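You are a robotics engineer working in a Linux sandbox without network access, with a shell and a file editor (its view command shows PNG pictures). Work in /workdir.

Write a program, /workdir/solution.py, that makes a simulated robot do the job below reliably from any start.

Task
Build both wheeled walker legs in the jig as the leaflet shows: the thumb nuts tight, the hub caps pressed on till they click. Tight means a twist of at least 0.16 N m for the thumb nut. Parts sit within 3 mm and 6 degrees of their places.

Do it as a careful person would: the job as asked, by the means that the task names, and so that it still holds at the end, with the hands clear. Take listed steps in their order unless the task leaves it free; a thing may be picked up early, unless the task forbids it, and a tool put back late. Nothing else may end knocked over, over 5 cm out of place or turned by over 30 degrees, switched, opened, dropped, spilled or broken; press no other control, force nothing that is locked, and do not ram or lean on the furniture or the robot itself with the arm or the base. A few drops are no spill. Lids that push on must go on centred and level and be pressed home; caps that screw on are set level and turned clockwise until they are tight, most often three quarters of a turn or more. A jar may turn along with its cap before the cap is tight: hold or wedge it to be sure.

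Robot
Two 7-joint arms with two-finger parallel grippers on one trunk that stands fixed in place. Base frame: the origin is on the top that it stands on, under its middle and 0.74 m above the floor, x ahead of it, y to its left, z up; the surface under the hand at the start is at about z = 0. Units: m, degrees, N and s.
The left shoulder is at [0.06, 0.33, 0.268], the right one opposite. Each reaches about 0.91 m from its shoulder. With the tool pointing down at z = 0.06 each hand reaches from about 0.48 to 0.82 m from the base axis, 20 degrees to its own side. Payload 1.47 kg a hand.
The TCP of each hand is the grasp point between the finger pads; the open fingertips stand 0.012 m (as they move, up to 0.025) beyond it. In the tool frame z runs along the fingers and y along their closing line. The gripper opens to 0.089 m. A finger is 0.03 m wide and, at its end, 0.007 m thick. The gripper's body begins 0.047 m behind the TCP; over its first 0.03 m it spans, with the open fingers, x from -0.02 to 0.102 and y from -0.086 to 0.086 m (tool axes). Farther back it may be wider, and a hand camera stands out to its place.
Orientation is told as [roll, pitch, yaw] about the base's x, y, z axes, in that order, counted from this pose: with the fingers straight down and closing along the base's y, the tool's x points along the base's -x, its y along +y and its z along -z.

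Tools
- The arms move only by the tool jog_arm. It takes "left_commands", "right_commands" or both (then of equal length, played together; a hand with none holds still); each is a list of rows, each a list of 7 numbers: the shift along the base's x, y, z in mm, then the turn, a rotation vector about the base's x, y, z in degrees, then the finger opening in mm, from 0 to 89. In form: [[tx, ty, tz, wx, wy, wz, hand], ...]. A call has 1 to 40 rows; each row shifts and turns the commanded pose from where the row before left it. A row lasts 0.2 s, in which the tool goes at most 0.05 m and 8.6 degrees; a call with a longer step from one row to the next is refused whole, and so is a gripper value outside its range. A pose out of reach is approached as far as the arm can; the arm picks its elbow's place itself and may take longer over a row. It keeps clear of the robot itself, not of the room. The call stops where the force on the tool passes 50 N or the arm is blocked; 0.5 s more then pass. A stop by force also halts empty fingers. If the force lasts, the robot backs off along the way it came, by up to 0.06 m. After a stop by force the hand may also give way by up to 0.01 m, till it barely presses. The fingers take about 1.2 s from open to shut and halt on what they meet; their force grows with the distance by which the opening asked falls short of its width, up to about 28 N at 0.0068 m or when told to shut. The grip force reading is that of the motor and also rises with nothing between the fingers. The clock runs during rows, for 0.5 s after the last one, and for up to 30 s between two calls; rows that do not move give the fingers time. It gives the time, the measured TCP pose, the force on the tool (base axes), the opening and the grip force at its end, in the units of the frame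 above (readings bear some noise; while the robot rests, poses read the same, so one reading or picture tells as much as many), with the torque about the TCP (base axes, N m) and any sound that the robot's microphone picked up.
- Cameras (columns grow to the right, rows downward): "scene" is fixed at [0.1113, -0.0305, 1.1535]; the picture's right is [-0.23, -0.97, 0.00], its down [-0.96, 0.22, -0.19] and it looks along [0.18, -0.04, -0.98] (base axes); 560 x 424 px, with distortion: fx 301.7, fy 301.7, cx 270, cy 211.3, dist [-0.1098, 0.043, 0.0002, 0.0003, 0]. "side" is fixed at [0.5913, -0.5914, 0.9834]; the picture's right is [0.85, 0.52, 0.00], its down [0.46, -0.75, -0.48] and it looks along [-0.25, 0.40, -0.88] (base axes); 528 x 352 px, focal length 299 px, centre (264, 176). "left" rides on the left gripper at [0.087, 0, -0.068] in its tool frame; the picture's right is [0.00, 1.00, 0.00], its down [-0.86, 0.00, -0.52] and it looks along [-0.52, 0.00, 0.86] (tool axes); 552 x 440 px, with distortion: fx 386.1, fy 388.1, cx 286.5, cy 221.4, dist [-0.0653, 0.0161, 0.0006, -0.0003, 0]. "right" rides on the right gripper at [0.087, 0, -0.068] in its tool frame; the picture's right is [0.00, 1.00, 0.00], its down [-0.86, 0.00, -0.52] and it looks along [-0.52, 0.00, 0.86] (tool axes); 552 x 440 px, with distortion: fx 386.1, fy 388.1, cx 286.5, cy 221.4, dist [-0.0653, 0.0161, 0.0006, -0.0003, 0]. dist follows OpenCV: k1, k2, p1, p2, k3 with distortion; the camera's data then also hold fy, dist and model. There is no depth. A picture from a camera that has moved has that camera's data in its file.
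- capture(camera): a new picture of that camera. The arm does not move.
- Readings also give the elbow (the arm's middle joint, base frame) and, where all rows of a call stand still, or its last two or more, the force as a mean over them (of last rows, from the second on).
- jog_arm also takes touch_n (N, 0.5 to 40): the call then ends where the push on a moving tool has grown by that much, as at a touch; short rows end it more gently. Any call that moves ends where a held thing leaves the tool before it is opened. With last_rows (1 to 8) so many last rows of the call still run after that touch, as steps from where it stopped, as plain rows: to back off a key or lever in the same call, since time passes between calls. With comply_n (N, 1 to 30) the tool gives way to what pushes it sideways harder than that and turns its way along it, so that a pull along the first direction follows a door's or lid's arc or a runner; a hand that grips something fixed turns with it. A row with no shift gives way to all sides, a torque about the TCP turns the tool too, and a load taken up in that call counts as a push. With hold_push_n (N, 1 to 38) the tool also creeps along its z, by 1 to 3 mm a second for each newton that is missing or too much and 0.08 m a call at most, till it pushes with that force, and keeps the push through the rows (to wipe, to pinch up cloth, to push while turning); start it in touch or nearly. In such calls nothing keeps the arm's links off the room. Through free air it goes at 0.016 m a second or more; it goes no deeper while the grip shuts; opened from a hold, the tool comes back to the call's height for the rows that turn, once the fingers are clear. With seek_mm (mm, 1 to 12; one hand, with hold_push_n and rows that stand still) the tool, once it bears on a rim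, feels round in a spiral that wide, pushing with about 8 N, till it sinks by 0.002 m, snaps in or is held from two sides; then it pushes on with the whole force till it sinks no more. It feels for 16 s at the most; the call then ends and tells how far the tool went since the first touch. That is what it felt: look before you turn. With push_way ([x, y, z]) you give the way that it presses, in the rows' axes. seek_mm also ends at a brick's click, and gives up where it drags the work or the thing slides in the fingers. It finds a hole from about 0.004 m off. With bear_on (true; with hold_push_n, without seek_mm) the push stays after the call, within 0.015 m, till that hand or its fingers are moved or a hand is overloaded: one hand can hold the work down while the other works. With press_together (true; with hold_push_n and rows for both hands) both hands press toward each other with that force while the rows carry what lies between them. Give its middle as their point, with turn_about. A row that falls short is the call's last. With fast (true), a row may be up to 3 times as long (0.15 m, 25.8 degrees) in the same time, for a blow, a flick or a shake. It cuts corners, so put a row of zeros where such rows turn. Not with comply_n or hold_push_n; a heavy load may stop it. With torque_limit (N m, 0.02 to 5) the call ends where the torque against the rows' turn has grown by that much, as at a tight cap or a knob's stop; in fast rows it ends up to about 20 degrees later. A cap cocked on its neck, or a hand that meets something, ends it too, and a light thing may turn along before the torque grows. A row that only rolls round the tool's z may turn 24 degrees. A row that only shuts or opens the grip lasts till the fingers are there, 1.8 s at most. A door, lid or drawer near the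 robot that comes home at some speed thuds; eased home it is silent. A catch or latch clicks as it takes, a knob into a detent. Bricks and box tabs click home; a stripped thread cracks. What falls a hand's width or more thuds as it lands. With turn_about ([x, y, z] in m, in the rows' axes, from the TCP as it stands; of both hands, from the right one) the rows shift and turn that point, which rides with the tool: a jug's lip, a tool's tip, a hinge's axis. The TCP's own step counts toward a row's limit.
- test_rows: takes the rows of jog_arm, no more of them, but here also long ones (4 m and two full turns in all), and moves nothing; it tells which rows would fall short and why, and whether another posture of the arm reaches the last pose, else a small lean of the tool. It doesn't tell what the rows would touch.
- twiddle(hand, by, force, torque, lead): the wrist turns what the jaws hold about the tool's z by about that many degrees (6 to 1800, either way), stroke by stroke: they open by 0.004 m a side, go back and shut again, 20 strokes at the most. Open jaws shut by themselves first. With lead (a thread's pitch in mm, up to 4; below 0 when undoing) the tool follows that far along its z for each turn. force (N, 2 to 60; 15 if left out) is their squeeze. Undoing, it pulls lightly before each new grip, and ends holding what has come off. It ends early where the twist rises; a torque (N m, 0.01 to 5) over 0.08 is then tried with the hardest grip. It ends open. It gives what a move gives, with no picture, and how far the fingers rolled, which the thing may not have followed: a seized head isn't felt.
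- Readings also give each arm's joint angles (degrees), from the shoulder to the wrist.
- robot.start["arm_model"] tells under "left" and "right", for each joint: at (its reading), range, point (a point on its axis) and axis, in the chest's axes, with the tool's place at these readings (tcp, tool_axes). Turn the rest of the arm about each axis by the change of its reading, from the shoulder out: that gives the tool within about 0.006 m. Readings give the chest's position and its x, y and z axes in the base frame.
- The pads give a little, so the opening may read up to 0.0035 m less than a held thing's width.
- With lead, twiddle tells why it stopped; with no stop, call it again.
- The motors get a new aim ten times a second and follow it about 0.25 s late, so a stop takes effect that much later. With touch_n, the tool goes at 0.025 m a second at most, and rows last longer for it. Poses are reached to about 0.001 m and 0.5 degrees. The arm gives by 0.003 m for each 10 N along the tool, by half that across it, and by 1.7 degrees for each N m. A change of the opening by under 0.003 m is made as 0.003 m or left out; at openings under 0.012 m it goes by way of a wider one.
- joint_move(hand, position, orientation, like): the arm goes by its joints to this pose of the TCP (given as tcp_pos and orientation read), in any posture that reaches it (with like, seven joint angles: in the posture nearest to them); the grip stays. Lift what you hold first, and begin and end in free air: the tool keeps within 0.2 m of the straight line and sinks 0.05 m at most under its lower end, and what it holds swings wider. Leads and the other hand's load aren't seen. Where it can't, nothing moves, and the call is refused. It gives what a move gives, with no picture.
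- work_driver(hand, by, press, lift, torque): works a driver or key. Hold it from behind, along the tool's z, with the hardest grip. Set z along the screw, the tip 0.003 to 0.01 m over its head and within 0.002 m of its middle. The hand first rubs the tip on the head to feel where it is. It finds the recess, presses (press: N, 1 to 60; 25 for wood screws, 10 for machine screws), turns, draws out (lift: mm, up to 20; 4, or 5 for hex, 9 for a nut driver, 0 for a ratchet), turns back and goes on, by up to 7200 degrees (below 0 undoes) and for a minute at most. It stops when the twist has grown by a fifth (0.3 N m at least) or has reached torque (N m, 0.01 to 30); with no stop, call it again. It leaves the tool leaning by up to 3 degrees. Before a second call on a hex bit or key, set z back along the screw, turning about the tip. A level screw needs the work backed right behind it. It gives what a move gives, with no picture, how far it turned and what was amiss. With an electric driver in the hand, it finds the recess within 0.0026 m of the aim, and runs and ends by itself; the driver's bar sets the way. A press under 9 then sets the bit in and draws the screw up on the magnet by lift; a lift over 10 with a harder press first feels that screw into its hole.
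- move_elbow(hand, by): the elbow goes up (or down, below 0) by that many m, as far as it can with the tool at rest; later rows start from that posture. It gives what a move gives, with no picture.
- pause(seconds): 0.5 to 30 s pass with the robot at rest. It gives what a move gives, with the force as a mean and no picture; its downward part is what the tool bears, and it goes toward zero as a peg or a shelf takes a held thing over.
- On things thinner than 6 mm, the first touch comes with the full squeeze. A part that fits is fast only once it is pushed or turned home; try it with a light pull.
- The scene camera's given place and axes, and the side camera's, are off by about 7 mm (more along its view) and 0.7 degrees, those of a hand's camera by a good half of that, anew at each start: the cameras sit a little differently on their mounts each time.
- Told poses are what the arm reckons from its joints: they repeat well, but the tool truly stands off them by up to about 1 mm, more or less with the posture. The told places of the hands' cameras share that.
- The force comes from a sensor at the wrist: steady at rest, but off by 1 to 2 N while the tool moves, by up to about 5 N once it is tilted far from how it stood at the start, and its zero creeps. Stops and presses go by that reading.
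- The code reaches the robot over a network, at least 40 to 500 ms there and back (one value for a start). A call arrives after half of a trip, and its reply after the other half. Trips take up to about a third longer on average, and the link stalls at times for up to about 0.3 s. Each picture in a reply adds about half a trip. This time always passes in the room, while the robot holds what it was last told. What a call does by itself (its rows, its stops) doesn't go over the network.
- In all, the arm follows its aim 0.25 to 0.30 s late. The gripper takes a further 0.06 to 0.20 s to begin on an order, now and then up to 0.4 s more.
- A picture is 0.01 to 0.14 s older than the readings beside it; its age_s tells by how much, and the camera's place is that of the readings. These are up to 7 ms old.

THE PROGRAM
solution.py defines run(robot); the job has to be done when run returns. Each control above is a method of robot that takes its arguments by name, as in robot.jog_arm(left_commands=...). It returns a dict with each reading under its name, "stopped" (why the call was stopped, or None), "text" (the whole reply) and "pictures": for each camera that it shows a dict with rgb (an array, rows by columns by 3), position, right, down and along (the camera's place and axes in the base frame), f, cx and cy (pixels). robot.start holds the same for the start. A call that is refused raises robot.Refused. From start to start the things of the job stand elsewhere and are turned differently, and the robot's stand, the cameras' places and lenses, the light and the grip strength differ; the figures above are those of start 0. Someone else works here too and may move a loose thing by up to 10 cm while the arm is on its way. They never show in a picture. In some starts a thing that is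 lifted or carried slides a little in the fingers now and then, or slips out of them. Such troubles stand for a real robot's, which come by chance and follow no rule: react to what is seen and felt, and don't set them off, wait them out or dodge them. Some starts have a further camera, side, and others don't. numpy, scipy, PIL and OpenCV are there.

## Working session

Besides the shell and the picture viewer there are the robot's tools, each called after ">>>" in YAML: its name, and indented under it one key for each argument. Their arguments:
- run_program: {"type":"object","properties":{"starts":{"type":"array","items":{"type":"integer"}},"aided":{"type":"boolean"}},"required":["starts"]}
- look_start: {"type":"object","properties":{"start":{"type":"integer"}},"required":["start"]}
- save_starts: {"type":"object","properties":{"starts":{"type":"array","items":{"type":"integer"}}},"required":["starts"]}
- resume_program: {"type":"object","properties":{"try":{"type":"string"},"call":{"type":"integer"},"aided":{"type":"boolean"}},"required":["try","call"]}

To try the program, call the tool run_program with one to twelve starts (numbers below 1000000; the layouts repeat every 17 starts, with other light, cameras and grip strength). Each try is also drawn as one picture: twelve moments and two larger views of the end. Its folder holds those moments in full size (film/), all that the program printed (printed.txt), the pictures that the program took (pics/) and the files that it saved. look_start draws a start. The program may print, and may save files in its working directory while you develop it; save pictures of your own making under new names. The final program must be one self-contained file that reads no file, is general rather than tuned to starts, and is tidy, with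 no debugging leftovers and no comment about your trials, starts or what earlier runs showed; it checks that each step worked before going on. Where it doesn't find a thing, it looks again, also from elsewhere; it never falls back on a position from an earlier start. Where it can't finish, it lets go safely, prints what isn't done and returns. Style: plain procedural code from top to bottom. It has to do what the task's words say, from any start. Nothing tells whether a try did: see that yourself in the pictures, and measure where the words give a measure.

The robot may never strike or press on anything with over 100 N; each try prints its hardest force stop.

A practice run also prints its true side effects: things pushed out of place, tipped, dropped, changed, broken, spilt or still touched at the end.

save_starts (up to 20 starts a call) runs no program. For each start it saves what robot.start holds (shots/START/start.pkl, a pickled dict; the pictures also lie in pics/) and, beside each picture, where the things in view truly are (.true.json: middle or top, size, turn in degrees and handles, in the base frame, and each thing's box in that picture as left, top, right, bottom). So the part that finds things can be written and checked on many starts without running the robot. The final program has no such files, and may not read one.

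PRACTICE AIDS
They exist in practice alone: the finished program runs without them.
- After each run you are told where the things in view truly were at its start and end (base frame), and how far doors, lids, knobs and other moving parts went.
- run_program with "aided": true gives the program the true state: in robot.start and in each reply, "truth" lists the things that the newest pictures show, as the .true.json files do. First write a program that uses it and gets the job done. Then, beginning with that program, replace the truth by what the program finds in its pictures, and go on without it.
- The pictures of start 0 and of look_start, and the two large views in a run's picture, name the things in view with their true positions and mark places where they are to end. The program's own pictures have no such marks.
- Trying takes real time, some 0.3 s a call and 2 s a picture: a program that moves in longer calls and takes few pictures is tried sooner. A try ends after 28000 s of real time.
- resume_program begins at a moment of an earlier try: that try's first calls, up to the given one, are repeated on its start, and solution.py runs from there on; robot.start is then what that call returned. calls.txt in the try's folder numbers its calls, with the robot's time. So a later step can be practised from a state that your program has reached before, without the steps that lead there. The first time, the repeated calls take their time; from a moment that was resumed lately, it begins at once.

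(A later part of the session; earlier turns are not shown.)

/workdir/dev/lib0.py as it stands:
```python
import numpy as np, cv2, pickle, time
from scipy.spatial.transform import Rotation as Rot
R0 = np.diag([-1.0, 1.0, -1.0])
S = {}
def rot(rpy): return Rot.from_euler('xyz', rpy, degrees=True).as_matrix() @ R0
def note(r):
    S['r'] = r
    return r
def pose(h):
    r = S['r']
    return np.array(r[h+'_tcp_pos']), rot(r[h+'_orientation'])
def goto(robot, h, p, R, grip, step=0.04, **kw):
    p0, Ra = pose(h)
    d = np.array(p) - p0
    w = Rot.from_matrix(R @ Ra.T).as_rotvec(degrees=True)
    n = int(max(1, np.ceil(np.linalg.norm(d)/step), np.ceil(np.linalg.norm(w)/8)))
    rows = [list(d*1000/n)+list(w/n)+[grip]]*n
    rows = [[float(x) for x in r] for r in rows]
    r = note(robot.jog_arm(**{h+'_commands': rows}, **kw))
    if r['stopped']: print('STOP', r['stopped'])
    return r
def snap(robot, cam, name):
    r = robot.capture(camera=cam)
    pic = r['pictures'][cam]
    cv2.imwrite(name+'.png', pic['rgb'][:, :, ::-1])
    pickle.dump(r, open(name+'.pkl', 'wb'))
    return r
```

>>> run_program:
  starts: [0]
  aided: true

```text
start 0: the program ran to its end; ended at 16 s after 22 calls; force stops 0; side effects: none; picture: runs/002_start0/film.png
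truly, at the start (base frame, m): walker leg middle [0.387, -0.331, 0.045], turned -98.0 degrees; spacer middle [0.441, 0.179, 0.026], turned -95.0 degrees; ball bearing middle [0.445, 0.237, 0.024], turned -95.0 degrees; walker wheel middle [0.127, 0.144, 0.018], turned 109.0 degrees; walker leg middle [0.31, -0.399, 0.045], turned -90.0 degrees; spacer middle [0.585, -0.464, 0.026], turned -120.0 degrees; ball bearing middle [0.556, -0.514, 0.024], turned -120.0 degrees; walker wheel middle [0.412, 0.06, 0.018], turned -83.0 degrees; ball bearing middle [0.527, -0.565, 0.024], turned -120.0 degrees; thumb nut middle [0.348, 0.183, 0.006], turned 147.0 degrees; hub cap middle [0.539, 0.198, 0.013], turned 164.0 degrees; thumb nut middle [0.268, -0.575, 0.006], turned 3.0 degrees; hub cap middle [0.276, -0.489, 0.013], turned -62.0 degrees; walker leaflet middle [0.679, -0.16, 0.133], turned -90.0 degrees; left parts board middle [0.445, 0.237, 0.013], turned -95.0 degrees; right parts board middle [0.556, -0.514, 0.013], turned -120.0 degrees
truly, at the end (base frame, m): walker leg middle [0.387, -0.331, 0.045], turned -98.0 degrees; walker wheel middle [0.127, 0.144, 0.018], turned 109.0 degrees; walker leg middle [0.31, -0.399, 0.045], turned -90.0 degrees; spacer middle [0.585, -0.464, 0.026], turned -120.0 degrees; ball bearing middle [0.556, -0.514, 0.024], turned -120.0 degrees; walker wheel middle [0.412, 0.06, 0.018], turned -83.0 degrees; ball bearing middle [0.527, -0.565, 0.024], turned -120.0 degrees; thumb nut middle [0.348, 0.183, 0.006], turned 147.0 degrees; hub cap middle [0.539, 0.198, 0.013], turned 164.0 degrees; thumb nut middle [0.268, -0.575, 0.006], turned 3.0 degrees; hub cap middle [0.276, -0.489, 0.013], turned -62.0 degrees; walker leaflet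 middle [0.679, -0.16, 0.133], turned -90.0 degrees; left parts board middle [0.445, 0.237, 0.013], turned -95.0 degrees; right parts board middle [0.556, -0.514, 0.013], turned -120.0 degrees
n: row 1 (row 1: the arm is stretched; short by 0.02 m and 0.0 degrees)
right_tcp_pos: [0.3663, -0.5054, 0.3527]
right_orientation: [0.0, 0.0, 0.0]
right_wrist_force: [0.2, -0.1, 0.1]
right_wrist_torque: [0.02, 0.04, 0.0]
right_gripper_width: 0.0888
right_finger_force: 0.1
right_joint angles: [-61.1, -27.0, 23.8, 119.6, 10.5, 85.4, 139.4]
right_elbow: [0.0351, -0.2411, 0.5511]
left joints allow a turn about the tool's z of: [40.0, -310.0]
chest position: [-0.0001, -0.0001, 0.2679]
chest axes: [[1.0, 0.0, 0.0], [0.0, 1.0, 0.0], [0.0, 0.0, 1.0]]
dict_keys(['stopped', 'text', 'clock', 'left_tcp_pos', 'left_orientation', 'left_wrist_force', 'left_wrist_torque', 'left_gripper_width', 'left_finger_force', 'left_joint angles', 'left_elbow', 'left hand out of reach, approached as far as the arm can', 'right_tcp_pos', 'right_orientation', 'right_wrist_force', 'right_wrist_torque', 'right_gripper_width', 'right_finger_force', 'right_joint angles', 'right_elbow', "left joints allow a turn about the tool's z of", 'chest position', 'chest axes', 'truth', 'pictures']) dict_keys([])
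taken
dict_keys(['stopped', 'text', 'taken', 'truth', 'pictures'])
clock: 15.9
left_tcp_pos: [0.5898, -0.0603, 0.1602]
left_orientation: [-0.3, -23.3, -0.2]
left_wrist_force: [-0.4, 0.4, 0.2]
left_wrist_torque: [-0.05, -0.02, -0.03]
left_gripper_width: 0.0888
left_finger_force: 0.1
left_joint angles: [26.0, 29.4, 16.5, 95.7, -34.3, 42.0, -118.0]
left_elbow: [0.2221, 0.2338, 0.4991]
right_tcp_pos: [0.3665, -0.5053, 0.3527]
right_orientation: [0.0, 0.0, 0.0]
right_wrist_force: [-0.2, -0.1, 0.3]
right_wrist_torque: [0.02, -0.03, 0.01]
right_gripper_width: 0.0888
right_finger_force: 0.1
right_joint angles: [-61.1, -26.9, 23.8, 119.6, 10.5, 85.4, 139.5]
right_elbow: [0.0351, -0.2411, 0.5511]
left joints allow a turn about the tool's z of: [60.0, -340.0]
chest position: [-0.0001, -0.0001, 0.2679]
chest axes: [[1.0, 0.0001, 0.0], [-0.0001, 1.0, 0.0], [0.0, 0.0, 1.0]]
dict_keys(['stopped', 'text', 'clock', 'left_tcp_pos', 'left_orientation', 'left_wrist_force', 'left_wrist_torque', 'left_gripper_width', 'left_finger_force', 'left_joint angles', 'left_elbow', 'right_tcp_pos', 'right_orientation', 'right_wrist_force', 'right_wrist_torque', 'right_gripper_width', 'right_finger_force', 'right_joint angles', 'right_elbow', "left joints allow a turn about the tool's z of", 'chest position', 'chest axes', 'truth', 'pictures']) dict_keys([])
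taken
dict_keys(['stopped', 'text', 'taken', 'truth', 'pictures'])
```

```bash
cd /workdir; ls runs/002_start0 runs/002_start0/*/; head -c 5000 runs/002_start0/printed.txt; cat runs/002_start0/calls.txt; python3 -c "
import cv2,numpy as np
d='runs/002_start0/'
def L(n): return cv2.resize(cv2.imread(d+n+'.png')[::-1,::-1],None,fx=1.7,fy=1.7,interpolation=cv2.INTER_CUBIC)
cv2.imwrite('pics/a.png',np.vstack([np.hstack([L('c0'),L('c1')]),np.hstack([L('c2'),L('c3')])]))
cv2.imwrite('pics/b.png',np.vstack([np.hstack([L('c4'),L('c5')]),np.hstack([L('c6'),L('c7')])]))
cv2.imwrite('pics/c.png',np.vstack([np.hstack([L('all'),L('all')]),np.hstack([L('c9'),L('c8')])]))
"
```

```text
runs/002_start0:
all.pkl
all.png
c0.pkl
c0.png
c1.pkl
c1.png
c2.pkl
c2.png
c3.pkl
c3.png
c4.pkl
c4.png
c5.pkl
c5.png
c6.pkl
c6.png
c7.pkl
c7.png
c8.pkl
c8.png
c9.pkl
c9.png
calls.txt
film
film.png
pics
printed.txt
solution.py

runs/002_start0/film/:
00_0s.png
01_0s.png
02_5s.png
03_5s.png
04_5s.png
05_10s.png
06_10s.png
07_16s.png
08_16s.png
09_16s.png
10_16s.png
11_16s.png

runs/002_start0/pics/:
000_left.json
000_left.png
000_right.json
000_right.png
000_scene.json
000_scene.png
000_side.json
000_side.png
002_left.json
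002_left.png
004_left.json
004_left.png
007_left.json
007_left.png
009_left.json
009_left.png
011_left.json
011_left.png
013_left.json
013_left.png
016_left.json
016_left.png
018_left.json
018_left.png
020_left.json
020_left.png
022_left.json
022_left.png
025_left.json
025_left.png
['Refused', 'start']
[{'name': 'walker leg', 'centre': [0.387, -0.331, 0.045], 'size': [0.032, 0.27, 0.09], 'yaw': -98.0, 'tilt': 0, 'foot_top_z': [0.0, 0.09]}, {'name': 'spacer', 'centre': [0.441, 0.179, 0.026], 'size': [0.016, 0.015, 0.012], 'yaw': -95.0, 'tilt': 0, 'foot_top_z': [0.02, 0.032]}, {'name': 'ball bearing', 'centre': [0.445, 0.237, 0.024], 'size': [0.022, 0.022, 0.007], 'yaw': -95.0, 'tilt': 0, 'foot_top_z': [0.02, 0.027]}, {'name': 'walker wheel', 'centre': [0.127, 0.144, 0.018], 'size': [0.125, 0.125, 0.036], 'yaw': 109.0, 'tilt': 0, 'foot_top_z': [0.0, 0.036]}, {'name': 'walker leg', 'centre': [0.31, -0.399, 0.045], 'size': [0.032, 0.27, 0.09], 'yaw': -90.0, 'tilt': 0, 'foot_top_z': [0.0, 0.09]}, {'name': 'spacer', 'centre': [0.585, -0.464, 0.026], 'size': [0.016, 0.015, 0.012], 'yaw': -120.0, 'tilt': 0, 'foot_top_z': [0.02, 0.032]}, {'name': 'ball bearing', 'centre': [0.556, -0.514, 0.024], 'size': [0.022, 0.022, 0.007], 'yaw': -120.0, 'tilt': 0, 'foot_top_z': [0.02, 0.027]}, {'name': 'walker wheel', 'centre': [0.412, 0.06, 0.018], 'size': [0.125, 0.125, 0.036], 'yaw': -83.0, 'tilt': 0, 'foot_top_z': [0.0, 0.036]}, {'name': 'ball bearing', 'centre': [0.527, -0.565, 0.024], 'size': [0.022, 0.022, 0.007], 'yaw': -120.0, 'tilt': 0, 'foot_top_z': [0.02, 0.027]}, {'name': 'thumb nut', 'centre': [0.348, 0.183, 0.006], 'size': [0.026, 0.026, 0.012], 'yaw': 147.0, 'tilt': 0, 'foot_top_z': [0.0, 0.013]}, {'name': 'hub cap', 'centre': [0.539, 0.198, 0.013], 'size': [0.046, 0.046, 0.026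], 'yaw': 164.0, 'tilt': 0, 'foot_top_z': [0.0, 0.026]}, {'name': 'thumb nut', 'centre': [0.268, -0.575, 0.006], 'size': [0.026, 0.026, 0.012], 'yaw': 3.0, 'tilt': 0, 'foot_top_z': [0.0, 0.013]}, {'name': 'hub cap', 'centre': [0.276, -0.489, 0.013], 'size': [0.046, 0.046, 0.026], 'yaw': -62.0, 'tilt': 0, 'foot_top_z': [0.0, 0.026]}, {'name': 'walker leaflet', 'centre': [0.679, -0.16, 0.133], 'size': [0.42, 0.193, 0.265], 'yaw': -90.0, 'tilt': 0, 'foot_top_z': [0.0, 0.265]}, {'name': 'left parts board', 'centre': [0.445, 0.237, 0.013], 'size': [0.17, 0.055, 0.026], 'yaw': -95.0, 'tilt': 0, 'foot_top_z': [0.0, 0.026]}, {'name': 'right parts board', 'centre': [0.556, -0.514, 0.013], 'size': [0.17, 0.055, 0.026], 'yaw': -120.0, 'tilt': 0, 'foot_top_z': [0.0, 0.026]}]
clock: 1.7
left_tcp_pos: [0.4945, -0.1601, 0.3152]
left_orientation: [0.2, -22.9, 0.2]
left_wrist_force: [-0.1, 0.6, -0.1]
left_wrist_torque: [-0.08, -0.01, -0.03]
left_gripper_width: 0.0888
left_finger_force: 0.1
left_joint angles: [46.4, 25.5, 11.2, 74.6, -25.6, 69.1, -116.9]
left_elbow: [0.172, 0.1981, 0.51]
right_tcp_pos: [0.3665, -0.5054, 0.3527]
right_orientation: [-0.1, 0.0, 0.0]
right_wrist_force: [-0.1, -0.1, 0.0]
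right_wrist_torque: [0.01, -0.01, 0.0]
right_gripper_width: 0.0888
right_finger_force: 0.1
right_joint angles: [-61.1, -27.0, 23.8, 119.6, 10.5, 85.4, 139.5]
right_elbow: [0.0351, -0.2411, 0.5511]
left joints allow a turn about the tool's z of: [60.0, -320.0]
chest position: [-0.0001, -0.0001, 0.2679]
chest axes: [[1.0, -0.0001, 0.0], [0.0001, 1.0, 0.0], [0.0, 0.0, 1.0]]
dict_keys(['stopped', 'text', 'clock', 'left_tcp_pos', 'left_orientation', 'left_wrist_force', 'left_wrist_torque', 'left_gripper_width', 'left_finger_force', 'left_joint angles', 'left_elbow', 'right_tcp_pos', 'right_orientation', 'right_wrist_force', 'right_wrist_torque', 'right_gripper_width', 'right_finger_force', 'right_joint angles', 'right_elbow', "left joints allow a turn about the tool's z of", 'chest position', 'chest axes', 'truth', 'pictures']) dict_keys([])
taken
dict_keys(['stopped', 'text', 'taken', 'truth', 'pictures'])
clock: 3.9
left_tcp_pos: [0.6952, -0.0108, 0.2617]
left_orientation: [-0.4, -23.0, -0.2]
left_wrist_force: [-0.3, -0.4, 0.6]
left_wrist_torque: [0.04, 0.01, 0.01]
left_gripper_width: 0.0888
left_finger_force: 0.0
left_joint angles: [25.5, 36.1, 8.9, 68.3, -20.0, 57.1, -140.4]
left_elbow: [0.25, 0.2299, 0.4741]
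right_tcp_pos: [0.3665, -0.5053, 0.3528]
right_orientation: [-0.1, 0.0, 0.0]
right_wrist_force: [-0.2, 0.0, 0.1]
right_wrist_torque: [0.0, -0.03, 0.0]
right_gripper_width: 0.0888
right_finger_force: 0.1
right_joint angles: [-61.1, -27.0, 23.8, 119.6, 10.5, 85.4, 139.5]
right_elbow: [0.0351, -0.2411, 0.5511]
left joints allow a turn about the tool's z of: [40.0, -340.0]
chest position: [-0.0001, -0.0001, 0.2679]
chest axes: [[1.0, 0.0, 0.0], [0.0, 1.0, 0.0], [0.0, 0.0, 1.0]]
dict_keys(['stopped', 'text', 'clock', 'left_tcp_pos', 'left_orientation', 'left_wrist_force', 'left_wrist_torque', 'left_gripper_width', 'left_finger_force', 'left_joint angles', 'left_elbow', 'right_tcp_pos', 'right_orientation', 'right_wrist_force', 'right_wrist_torque', 'right_gripper_width', 'right_finger_force', 'right_joint angles', 'right_elbow', "left joints allow a turn about the tool's z of", 'chest position', 'chest axes', 'truth', 'pictures']) dict_keys([])
taken
dict_keys(['stopped', 'text', 'taken', 'truth', 'pictures'])
clock: 5.2
left_tcp_pos: [0.6961 1.7 s jog_arm
2 1.8 s capture
3 3.9 s jog_arm
4 3.9 s capture
5 5.2 s jog_arm
6 5.3 s capture
7 6.1 s jog_arm
8 6.2 s capture
9 7.1 s jog_arm
10 7.1 s capture
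11 8.9 s jog_arm
12 8.9 s capture
13 10.3 s jog_arm
14 10.4 s capture
15 11.9 s jog_arm
16 12.0 s capture
17 12.9 s jog_arm
18 12.9 s capture
19 14.1 s jog_arm
20 14.2 s capture
21 15.9 s jog_arm
22 16.0 s capture
```

View /workdir/pics/a.png

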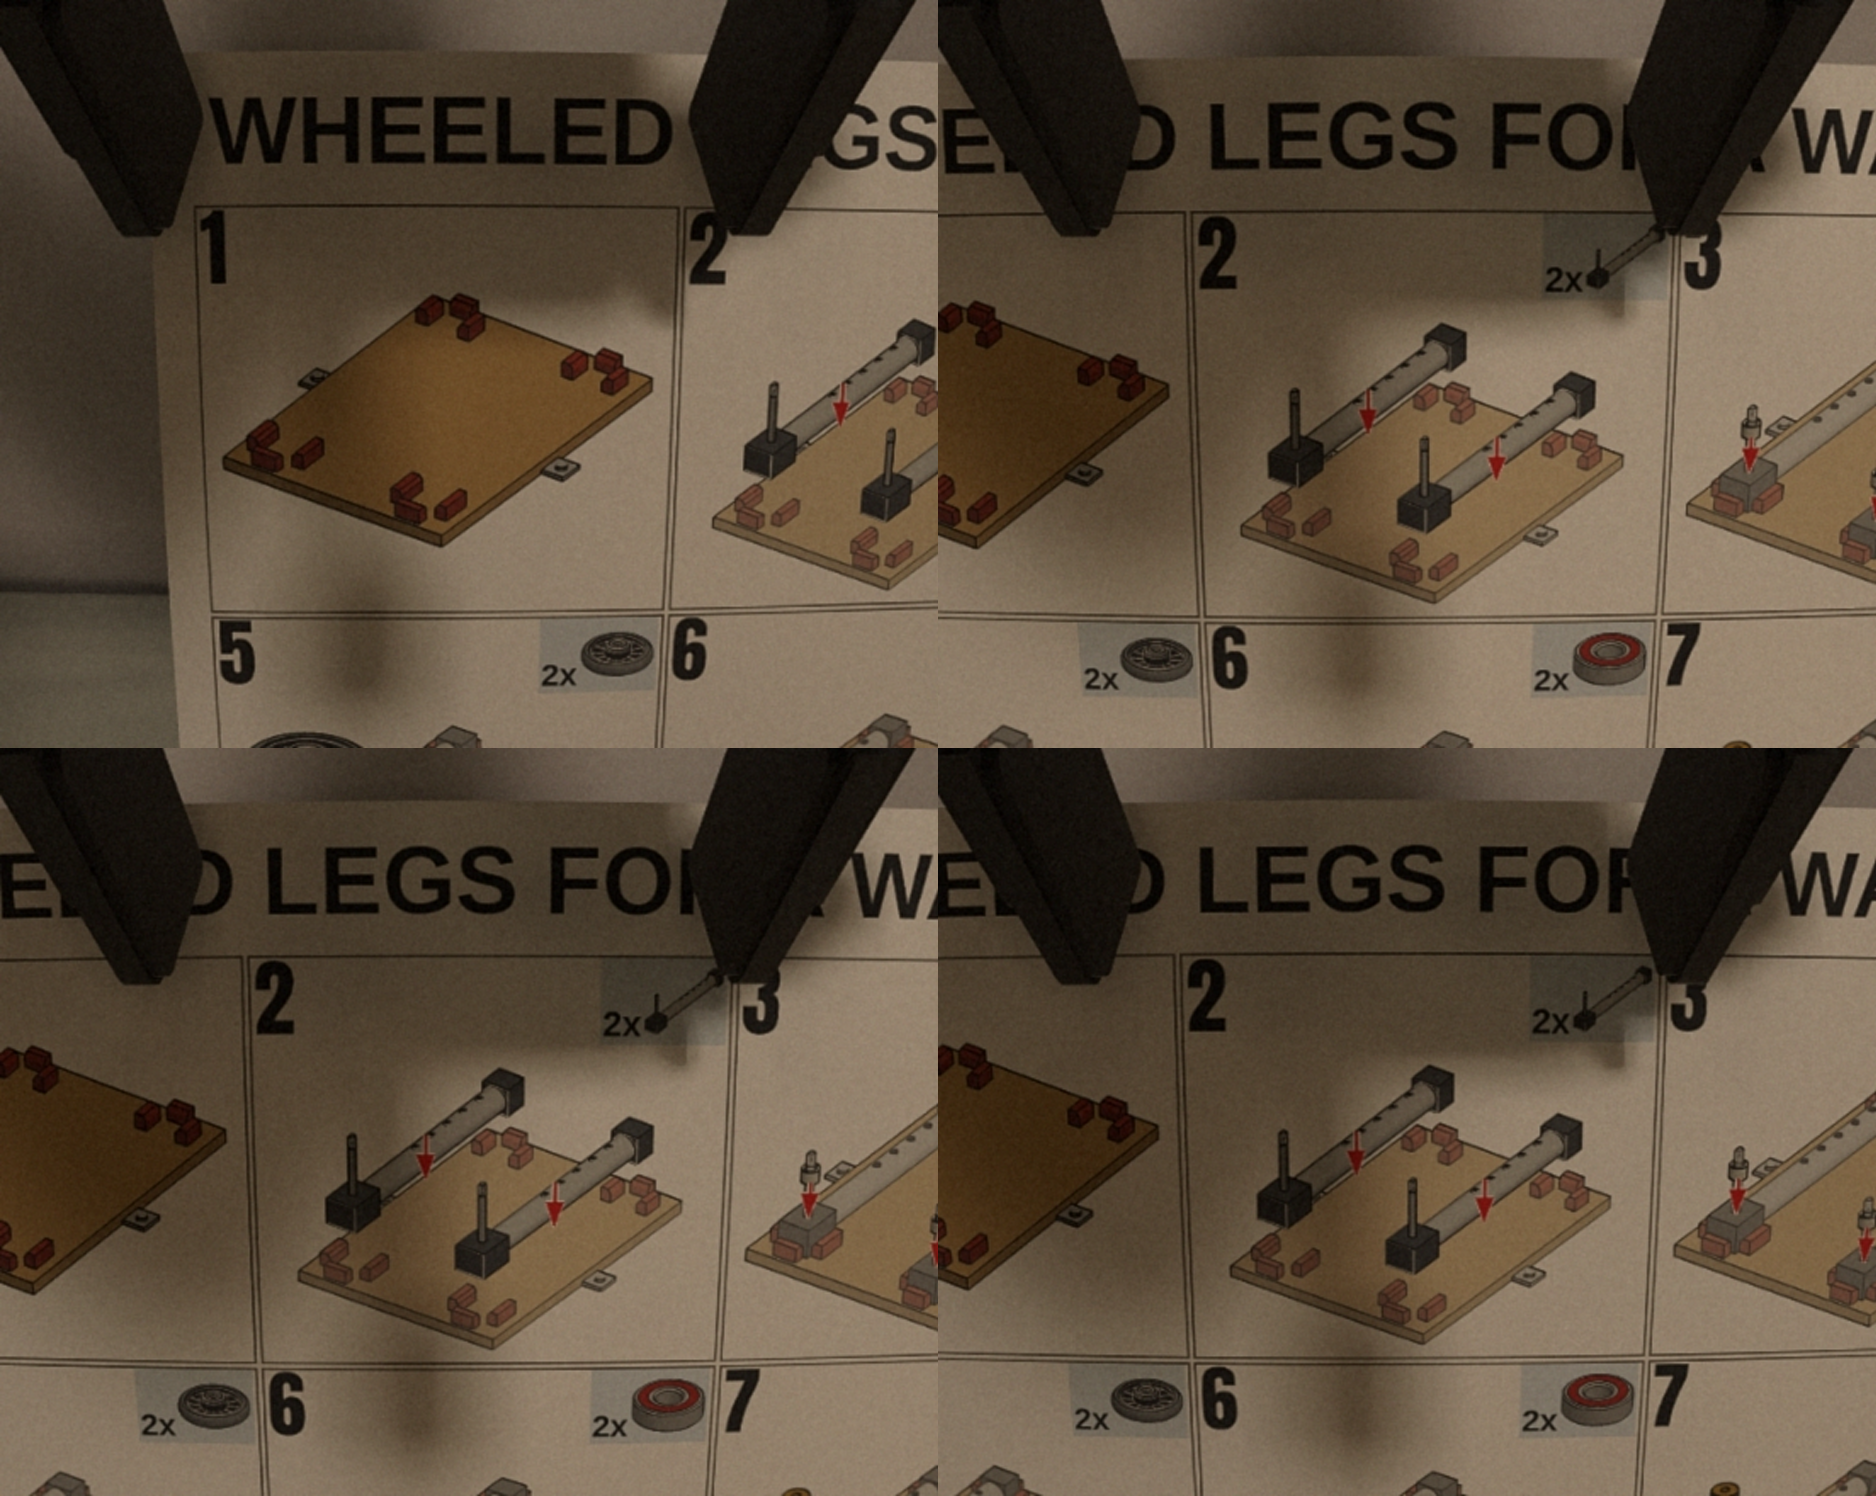

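View /workdir/pics/c.png

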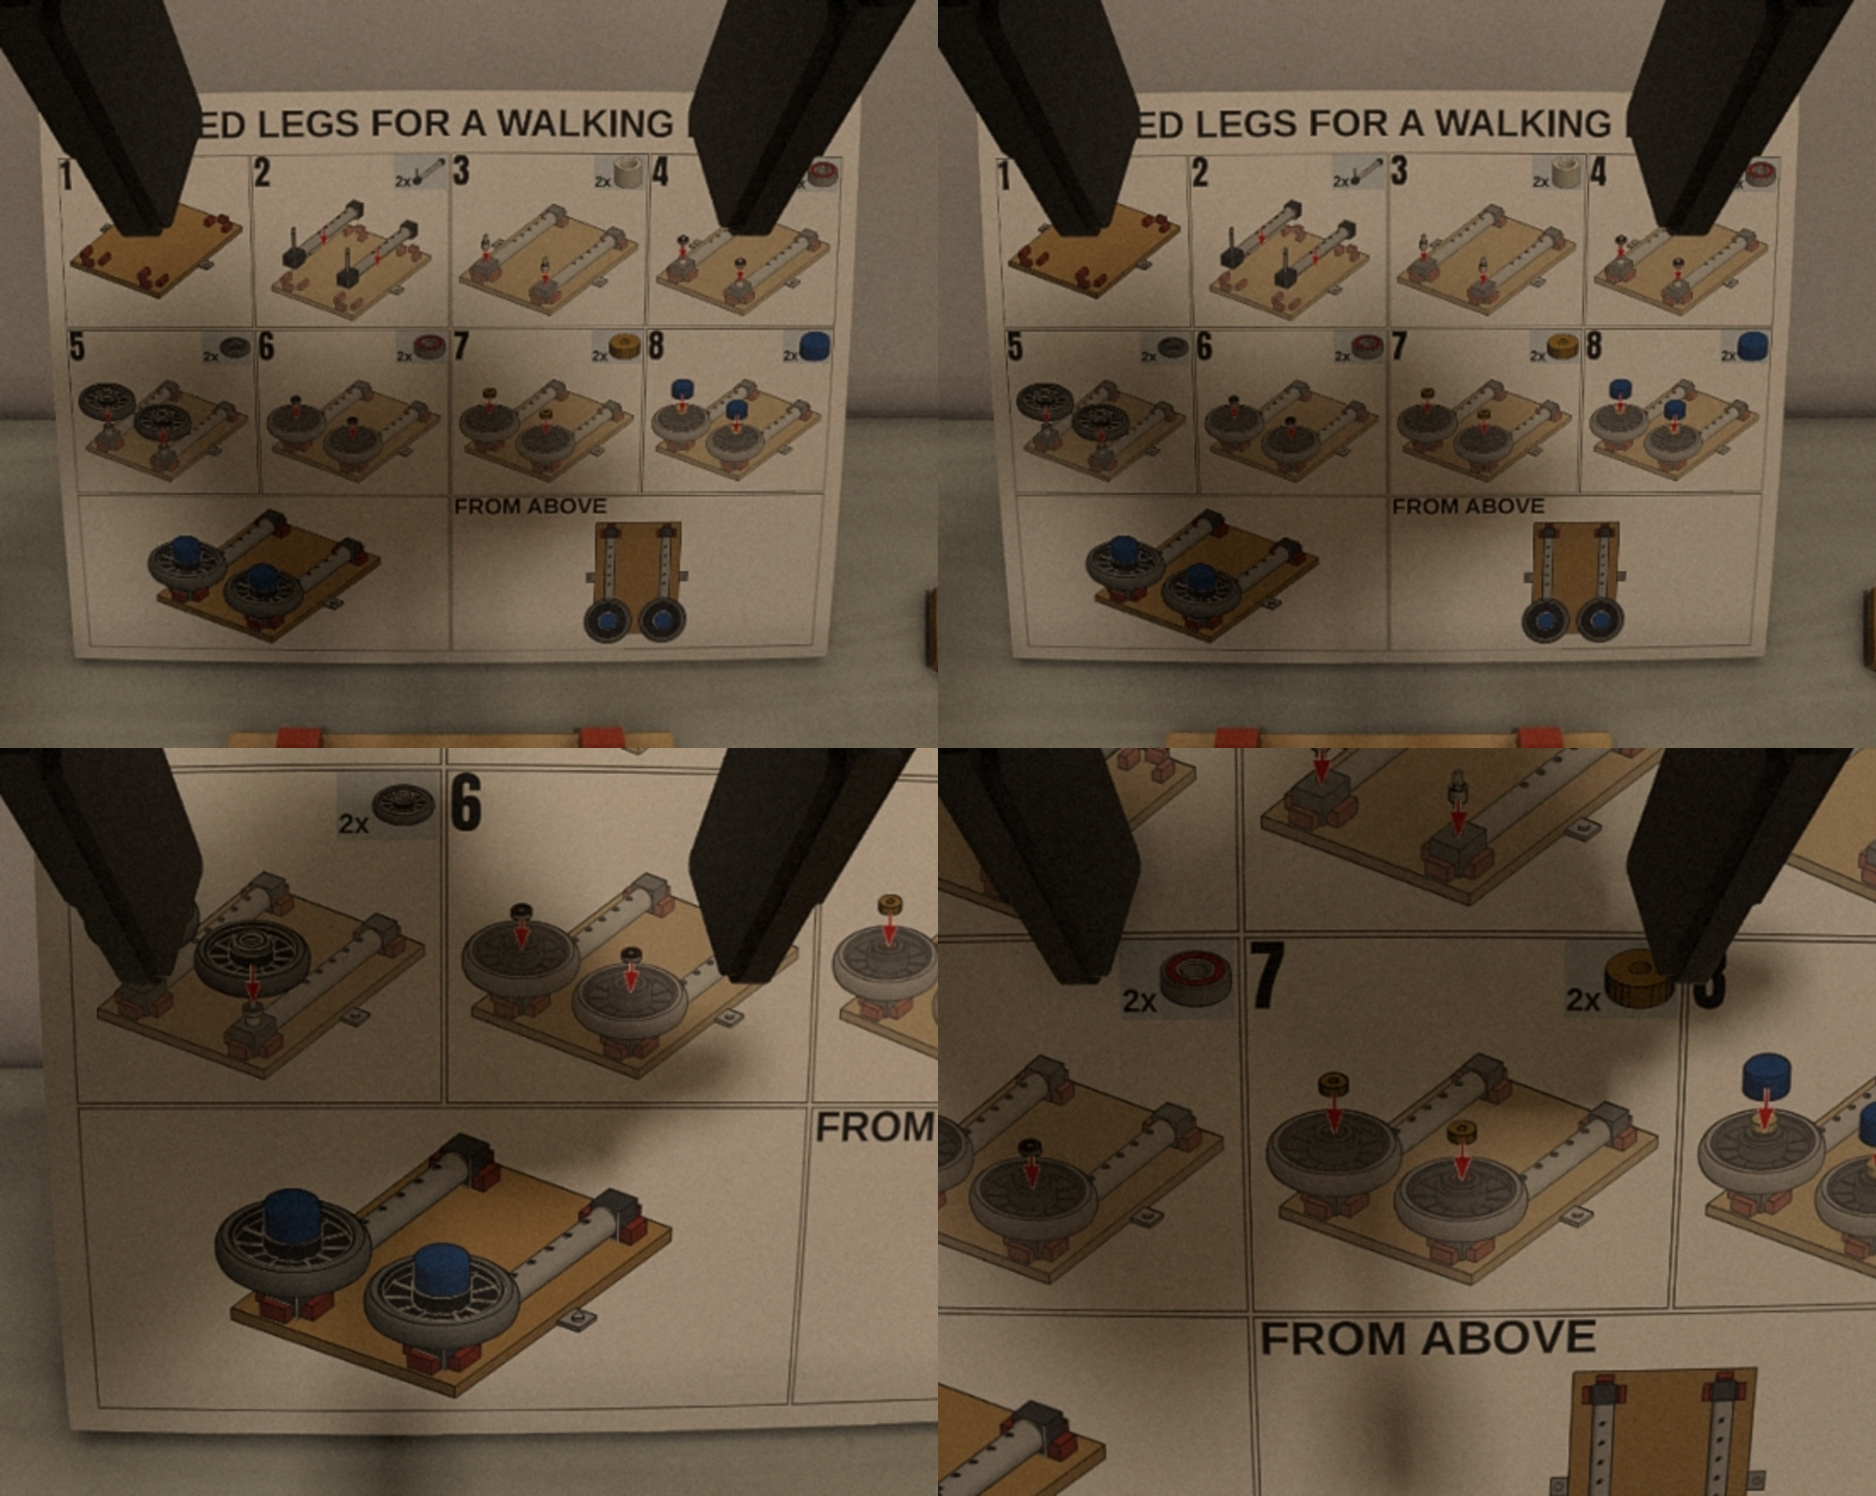

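```bash
cd /workdir; cat >> dev/lib0.py <<'EOF'
CAM = np.array([0.087,0,-0.068])
def look(robot,h,target,dist,elev,yaw,name,grip=89,via=None):
    """camera looks at target from elevation elev (deg), heading yaw"""
    pitch = elev-58.9
    R = rot([0,pitch,yaw])
    along = R@np.array([-0.517,0,0.856])
    p = np.array(target)-along*dist-R@CAM
    p0,Ra = pose(h)
    if via:
        goto(robot,h,[p0[0],p0[1],via],Ra,grip)
        goto(robot,h,[p[0],p[1],via],R,grip)
    r = goto(robot,h,p,R,grip)
    for k in r:
        if 'reach' in k: print(name,k,r[k])
    print(name, np.round(p,3), r[h+'_joint angles'])
    return snap(robot,h,name)
EOF
cat dev/lib0.py > solution.py; cat >> solution.py <<'EOF'
def run(robot):
    note(robot.start)
    look(robot,'left',[0.412,0.06,0.02],0.20,59,0,'wheel0',via=0.2)
    look(robot,'left',[0.412,0.06,0.02],0.17,85,0,'wheel1')
    look(robot,'left',[0.412,0.06,0.02],0.20,30,0,'wheel2')
    look(robot,'left',[0.445,0.21,0.02],0.14,59,0,'board0',via=0.2)
    look(robot,'left',[0.445,0.21,0.02],0.15,85,0,'board1')
    look(robot,'left',[0.445,0.21,0.02],0.17,35,0,'board2')
    look(robot,'left',[0.348,0.183,0.006],0.14,59,0,'nut0',via=0.2)
    look(robot,'left',[0.539,0.198,0.013],0.15,59,0,'cap0',via=0.2)
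    look(robot,'left',[0.37,-0.13,0.02],0.36,70,0,'jig0',via=0.3)
    look(robot,'left',[0.25,-0.07,0.02],0.17,75,0,'jig1')
    look(robot,'left',[0.5,-0.07,0.02],0.16,59,0,'jig2')
    goto(robot,'left',[0.35,0.2,0.3],rot([0,0,0]),89)
    look(robot,'right',[0.36,-0.35,0.02],0.34,75,0,'leg0',via=0.3)
    look(robot,'right',[0.29,-0.31,0.04],0.2,50,90,'leg1',via=0.3)
    look(robot,'right',[0.48,-0.34,0.02],0.2,59,0,'leg2',via=0.3)
EOF
```

```text
(no output)
```

>>> run_program:
  starts: [0]
  aided: true

```text
start 0: the program ran to its end; ended at 50 s after 45 calls; force stops 0; side effects: pressed on wall entrance with the arm or base; picture: runs/003_start0/film.png
truly, at the start (base frame, m): walker leg middle [0.387, -0.331, 0.045], turned -98.0 degrees; spacer middle [0.441, 0.179, 0.026], turned -95.0 degrees; ball bearing middle [0.445, 0.237, 0.024], turned -95.0 degrees; walker wheel middle [0.127, 0.144, 0.018], turned 109.0 degrees; walker leg middle [0.31, -0.399, 0.045], turned -90.0 degrees; spacer middle [0.585, -0.464, 0.026], turned -120.0 degrees; ball bearing middle [0.556, -0.514, 0.024], turned -120.0 degrees; walker wheel middle [0.412, 0.06, 0.018], turned -83.0 degrees; ball bearing middle [0.527, -0.565, 0.024], turned -120.0 degrees; thumb nut middle [0.348, 0.183, 0.006], turned 147.0 degrees; hub cap middle [0.539, 0.198, 0.013], turned 164.0 degrees; thumb nut middle [0.268, -0.575, 0.006], turned 3.0 degrees; hub cap middle [0.276, -0.489, 0.013], turned -62.0 degrees; walker leaflet middle [0.679, -0.16, 0.133], turned -90.0 degrees; left parts board middle [0.445, 0.237, 0.013], turned -95.0 degrees; right parts board middle [0.556, -0.514, 0.013], turned -120.0 degrees
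truly, at the end (base frame, m): walker leg middle [0.387, -0.331, 0.045], turned -98.0 degrees; walker wheel middle [0.127, 0.144, 0.018], turned 109.0 degrees; walker leg middle [0.31, -0.399, 0.045], turned -90.0 degrees; ball bearing middle [0.556, -0.514, 0.024], turned -120.0 degrees; walker wheel middle [0.412, 0.06, 0.018], turned -83.0 degrees; ball bearing middle [0.527, -0.565, 0.024], turned -120.0 degrees; thumb nut middle [0.348, 0.183, 0.006], turned 147.0 degrees; hub cap middle [0.539, 0.198, 0.013], turned 164.0 degrees; thumb nut middle [0.268, -0.575, 0.006], turned 3.0 degrees; hub cap middle [0.276, -0.489, 0.013], turned -62.0 degrees; right parts board middle [0.556, -0.514, 0.013], turned -120.0 degrees; left parts board middle [0.445, 0.237, 0.013], turned -95.0 degrees; walker leaflet middle [0.679, -0.16, 0.133], turned -90.0 degrees
wheel0 [0.396 0.06  0.123] [30.9, 1.7, 7.8, 133.6, 0.0, 45.2, -141.3]
wheel1 [0.445 0.06  0.09 ] [23.7, 27.5, 6.3, 102.8, 10.3, 73.0, -155.2]
wheel2 [0.348 0.06  0.102] [30.5, -8.8, 16.9, 154.9, -56.3, 22.9, -81.2]
STOP stopped in row 2 (left hand): the arm was blocked (forearm on something outside); the commanded pose is now the measured one
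board0 [0.46  0.21  0.072] [39.0, 6.1, -22.2, 139.3, 4.3, 35.1, -166.7]
board1 [0.48 0.21 0.07] [28.2, 26.8, -16.6, 108.3, 12.8, 72.3, -175.1]
board2 [0.413 0.21  0.091] [19.0, -11.3, -5.9, 162.7, -52.0, 7.9, -116.5]
STOP stopped in row 3 (left hand): the arm was blocked (forearm on something outside); the commanded pose is now the measured one
STOP stopped in row 3 (left hand): the arm was blocked (forearm on something outside); the commanded pose is now the measured one
STOP stopped in row 2 (left hand): the arm was blocked (forearm on something outside); the commanded pose is now the measured one
nut0 [0.363 0.183 0.058] [27.4, -16.8, -10.4, 162.1, -34.4, 17.6, -130.9]
STOP stopped in row 2 (left hand): the arm was blocked (forearm on something outside); the commanded pose is now the measured one
STOP stopped in row 2 (left hand): the arm was blocked; the commanded pose is now the measured one
cap0 [0.549 0.198 0.073] [30.2, 20.4, -15.7, 118.9, 7.9, 42.1, -170.4]
jig0 [ 0.319 -0.13   0.275] [54.5, 14.9, 2.4, 89.8, 8.6, 81.6, -125.2]
jig1 [ 0.271 -0.07   0.095] [51.6, 13.8, 5.2, 122.6, 15.4, 53.5, -133.5]
jig2 [ 0.504 -0.07   0.089] [45.2, 33.4, -4.1, 94.4, 3.2, 52.6, -140.0]
STOP stopped in row 9 (left hand): the arm was blocked (forearm on something outside); the commanded pose is now the measured one
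leg0 [ 0.337 -0.35   0.259] [-53.4, -34.1, 40.1, 133.2, 15.6, 90.5, 156.3]
leg1 [ 0.29  -0.342  0.139] [-20.3, -44.9, 10.0, 168.0, 18.6, 60.1, 67.1]
leg2 [ 0.464 -0.34   0.123] [-53.9, -5.4, 52.4, 139.6, 5.7, 44.0, 173.9]
```

View /workdir/runs/003_start0/film.png

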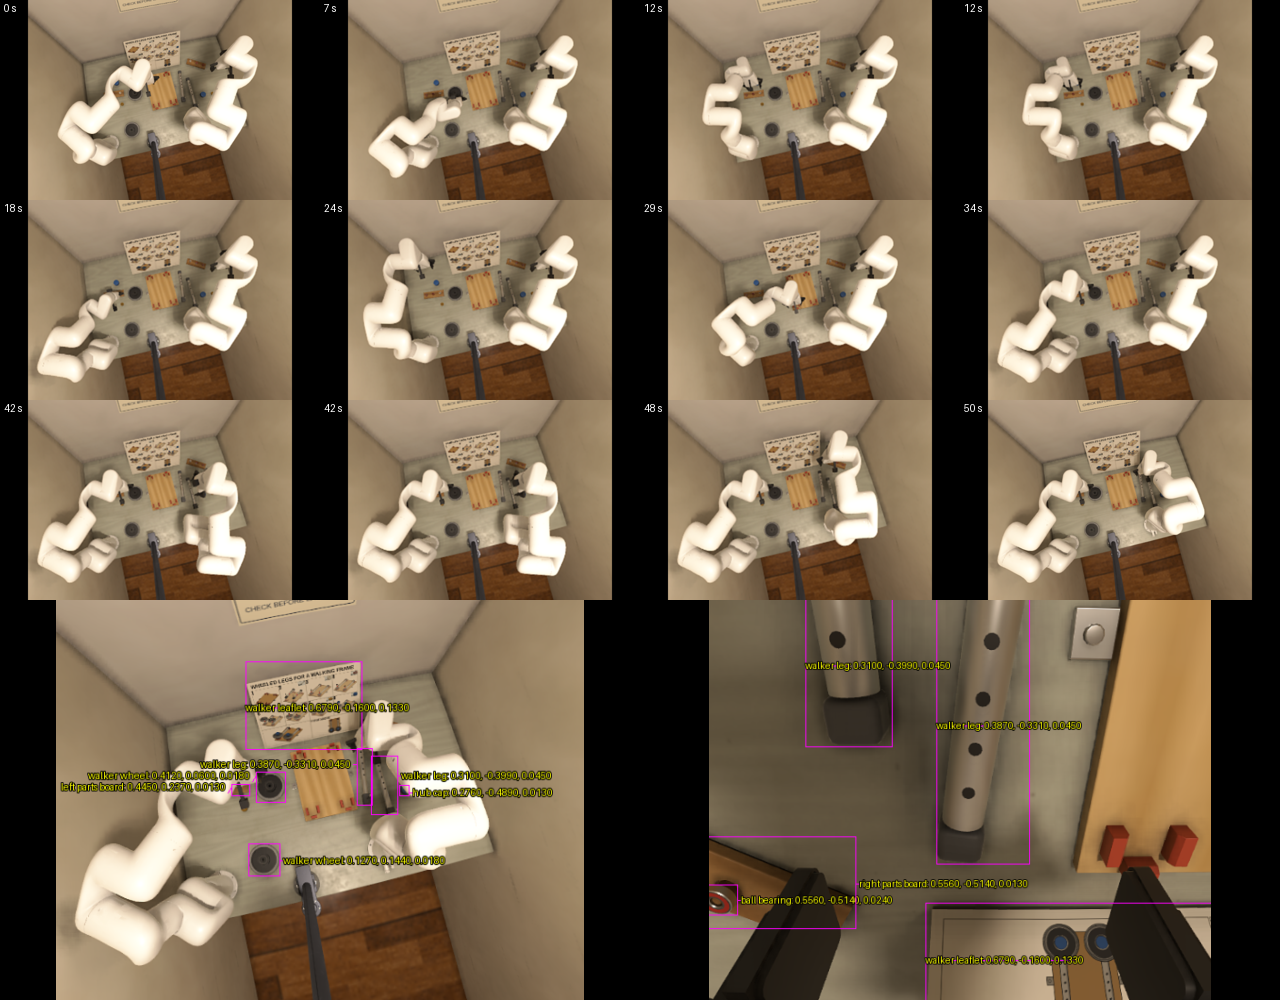

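```bash
cd /workdir; cat > dev/mont.py <<'EOF'
import cv2,numpy as np,sys
# usage: mont.py out cols scale gamma files...
out,cols,sc,g=sys.argv[1],int(sys.argv[2]),float(sys.argv[3]),float(sys.argv[4])
ims=[]
for f in sys.argv[5:]:
    crop=None
    if '@' in f: f,c=f.split('@'); crop=list(map(int,c.split(',')))
    im=cv2.imread(f)
    if crop: im=im[crop[1]:crop[3],crop[0]:crop[2]]
    im=(255*(im/255.)**g).astype(np.uint8)
    im=cv2.resize(im,None,fx=sc,fy=sc,interpolation=cv2.INTER_CUBIC if sc>=1 else cv2.INTER_AREA)
    cv2.putText(im,f.split('/')[-1][:-4],(3,14),0,0.5,(0,255,255),1)
    ims.append(im)
H=max(i.shape[0] for i in ims);W=max(i.shape[1] for i in ims)
ims=[cv2.copyMakeBorder(i,0,H-i.shape[0],0,W-i.shape[1],0) for i in ims]
while len(ims)%cols: ims.append(ims[0]*0)
cv2.imwrite(out,np.vstack([np.hstack(ims[k:k+cols]) for k in range(0,len(ims),cols)]))
EOF
cd runs/003_start0; python3 ../../dev/mont.py ../../pics/a.png 3 1.15 0.6 wheel0.png wheel1.png wheel2.png board0.png board1.png board2.png nut0.png cap0.png leg1.png;  python3 ../../dev/mont.py ../../pics/b.png 3 1.15 0.6 jig0.png jig1.png jig2.png leg0.png leg2.png
```

```text
(no output)
```

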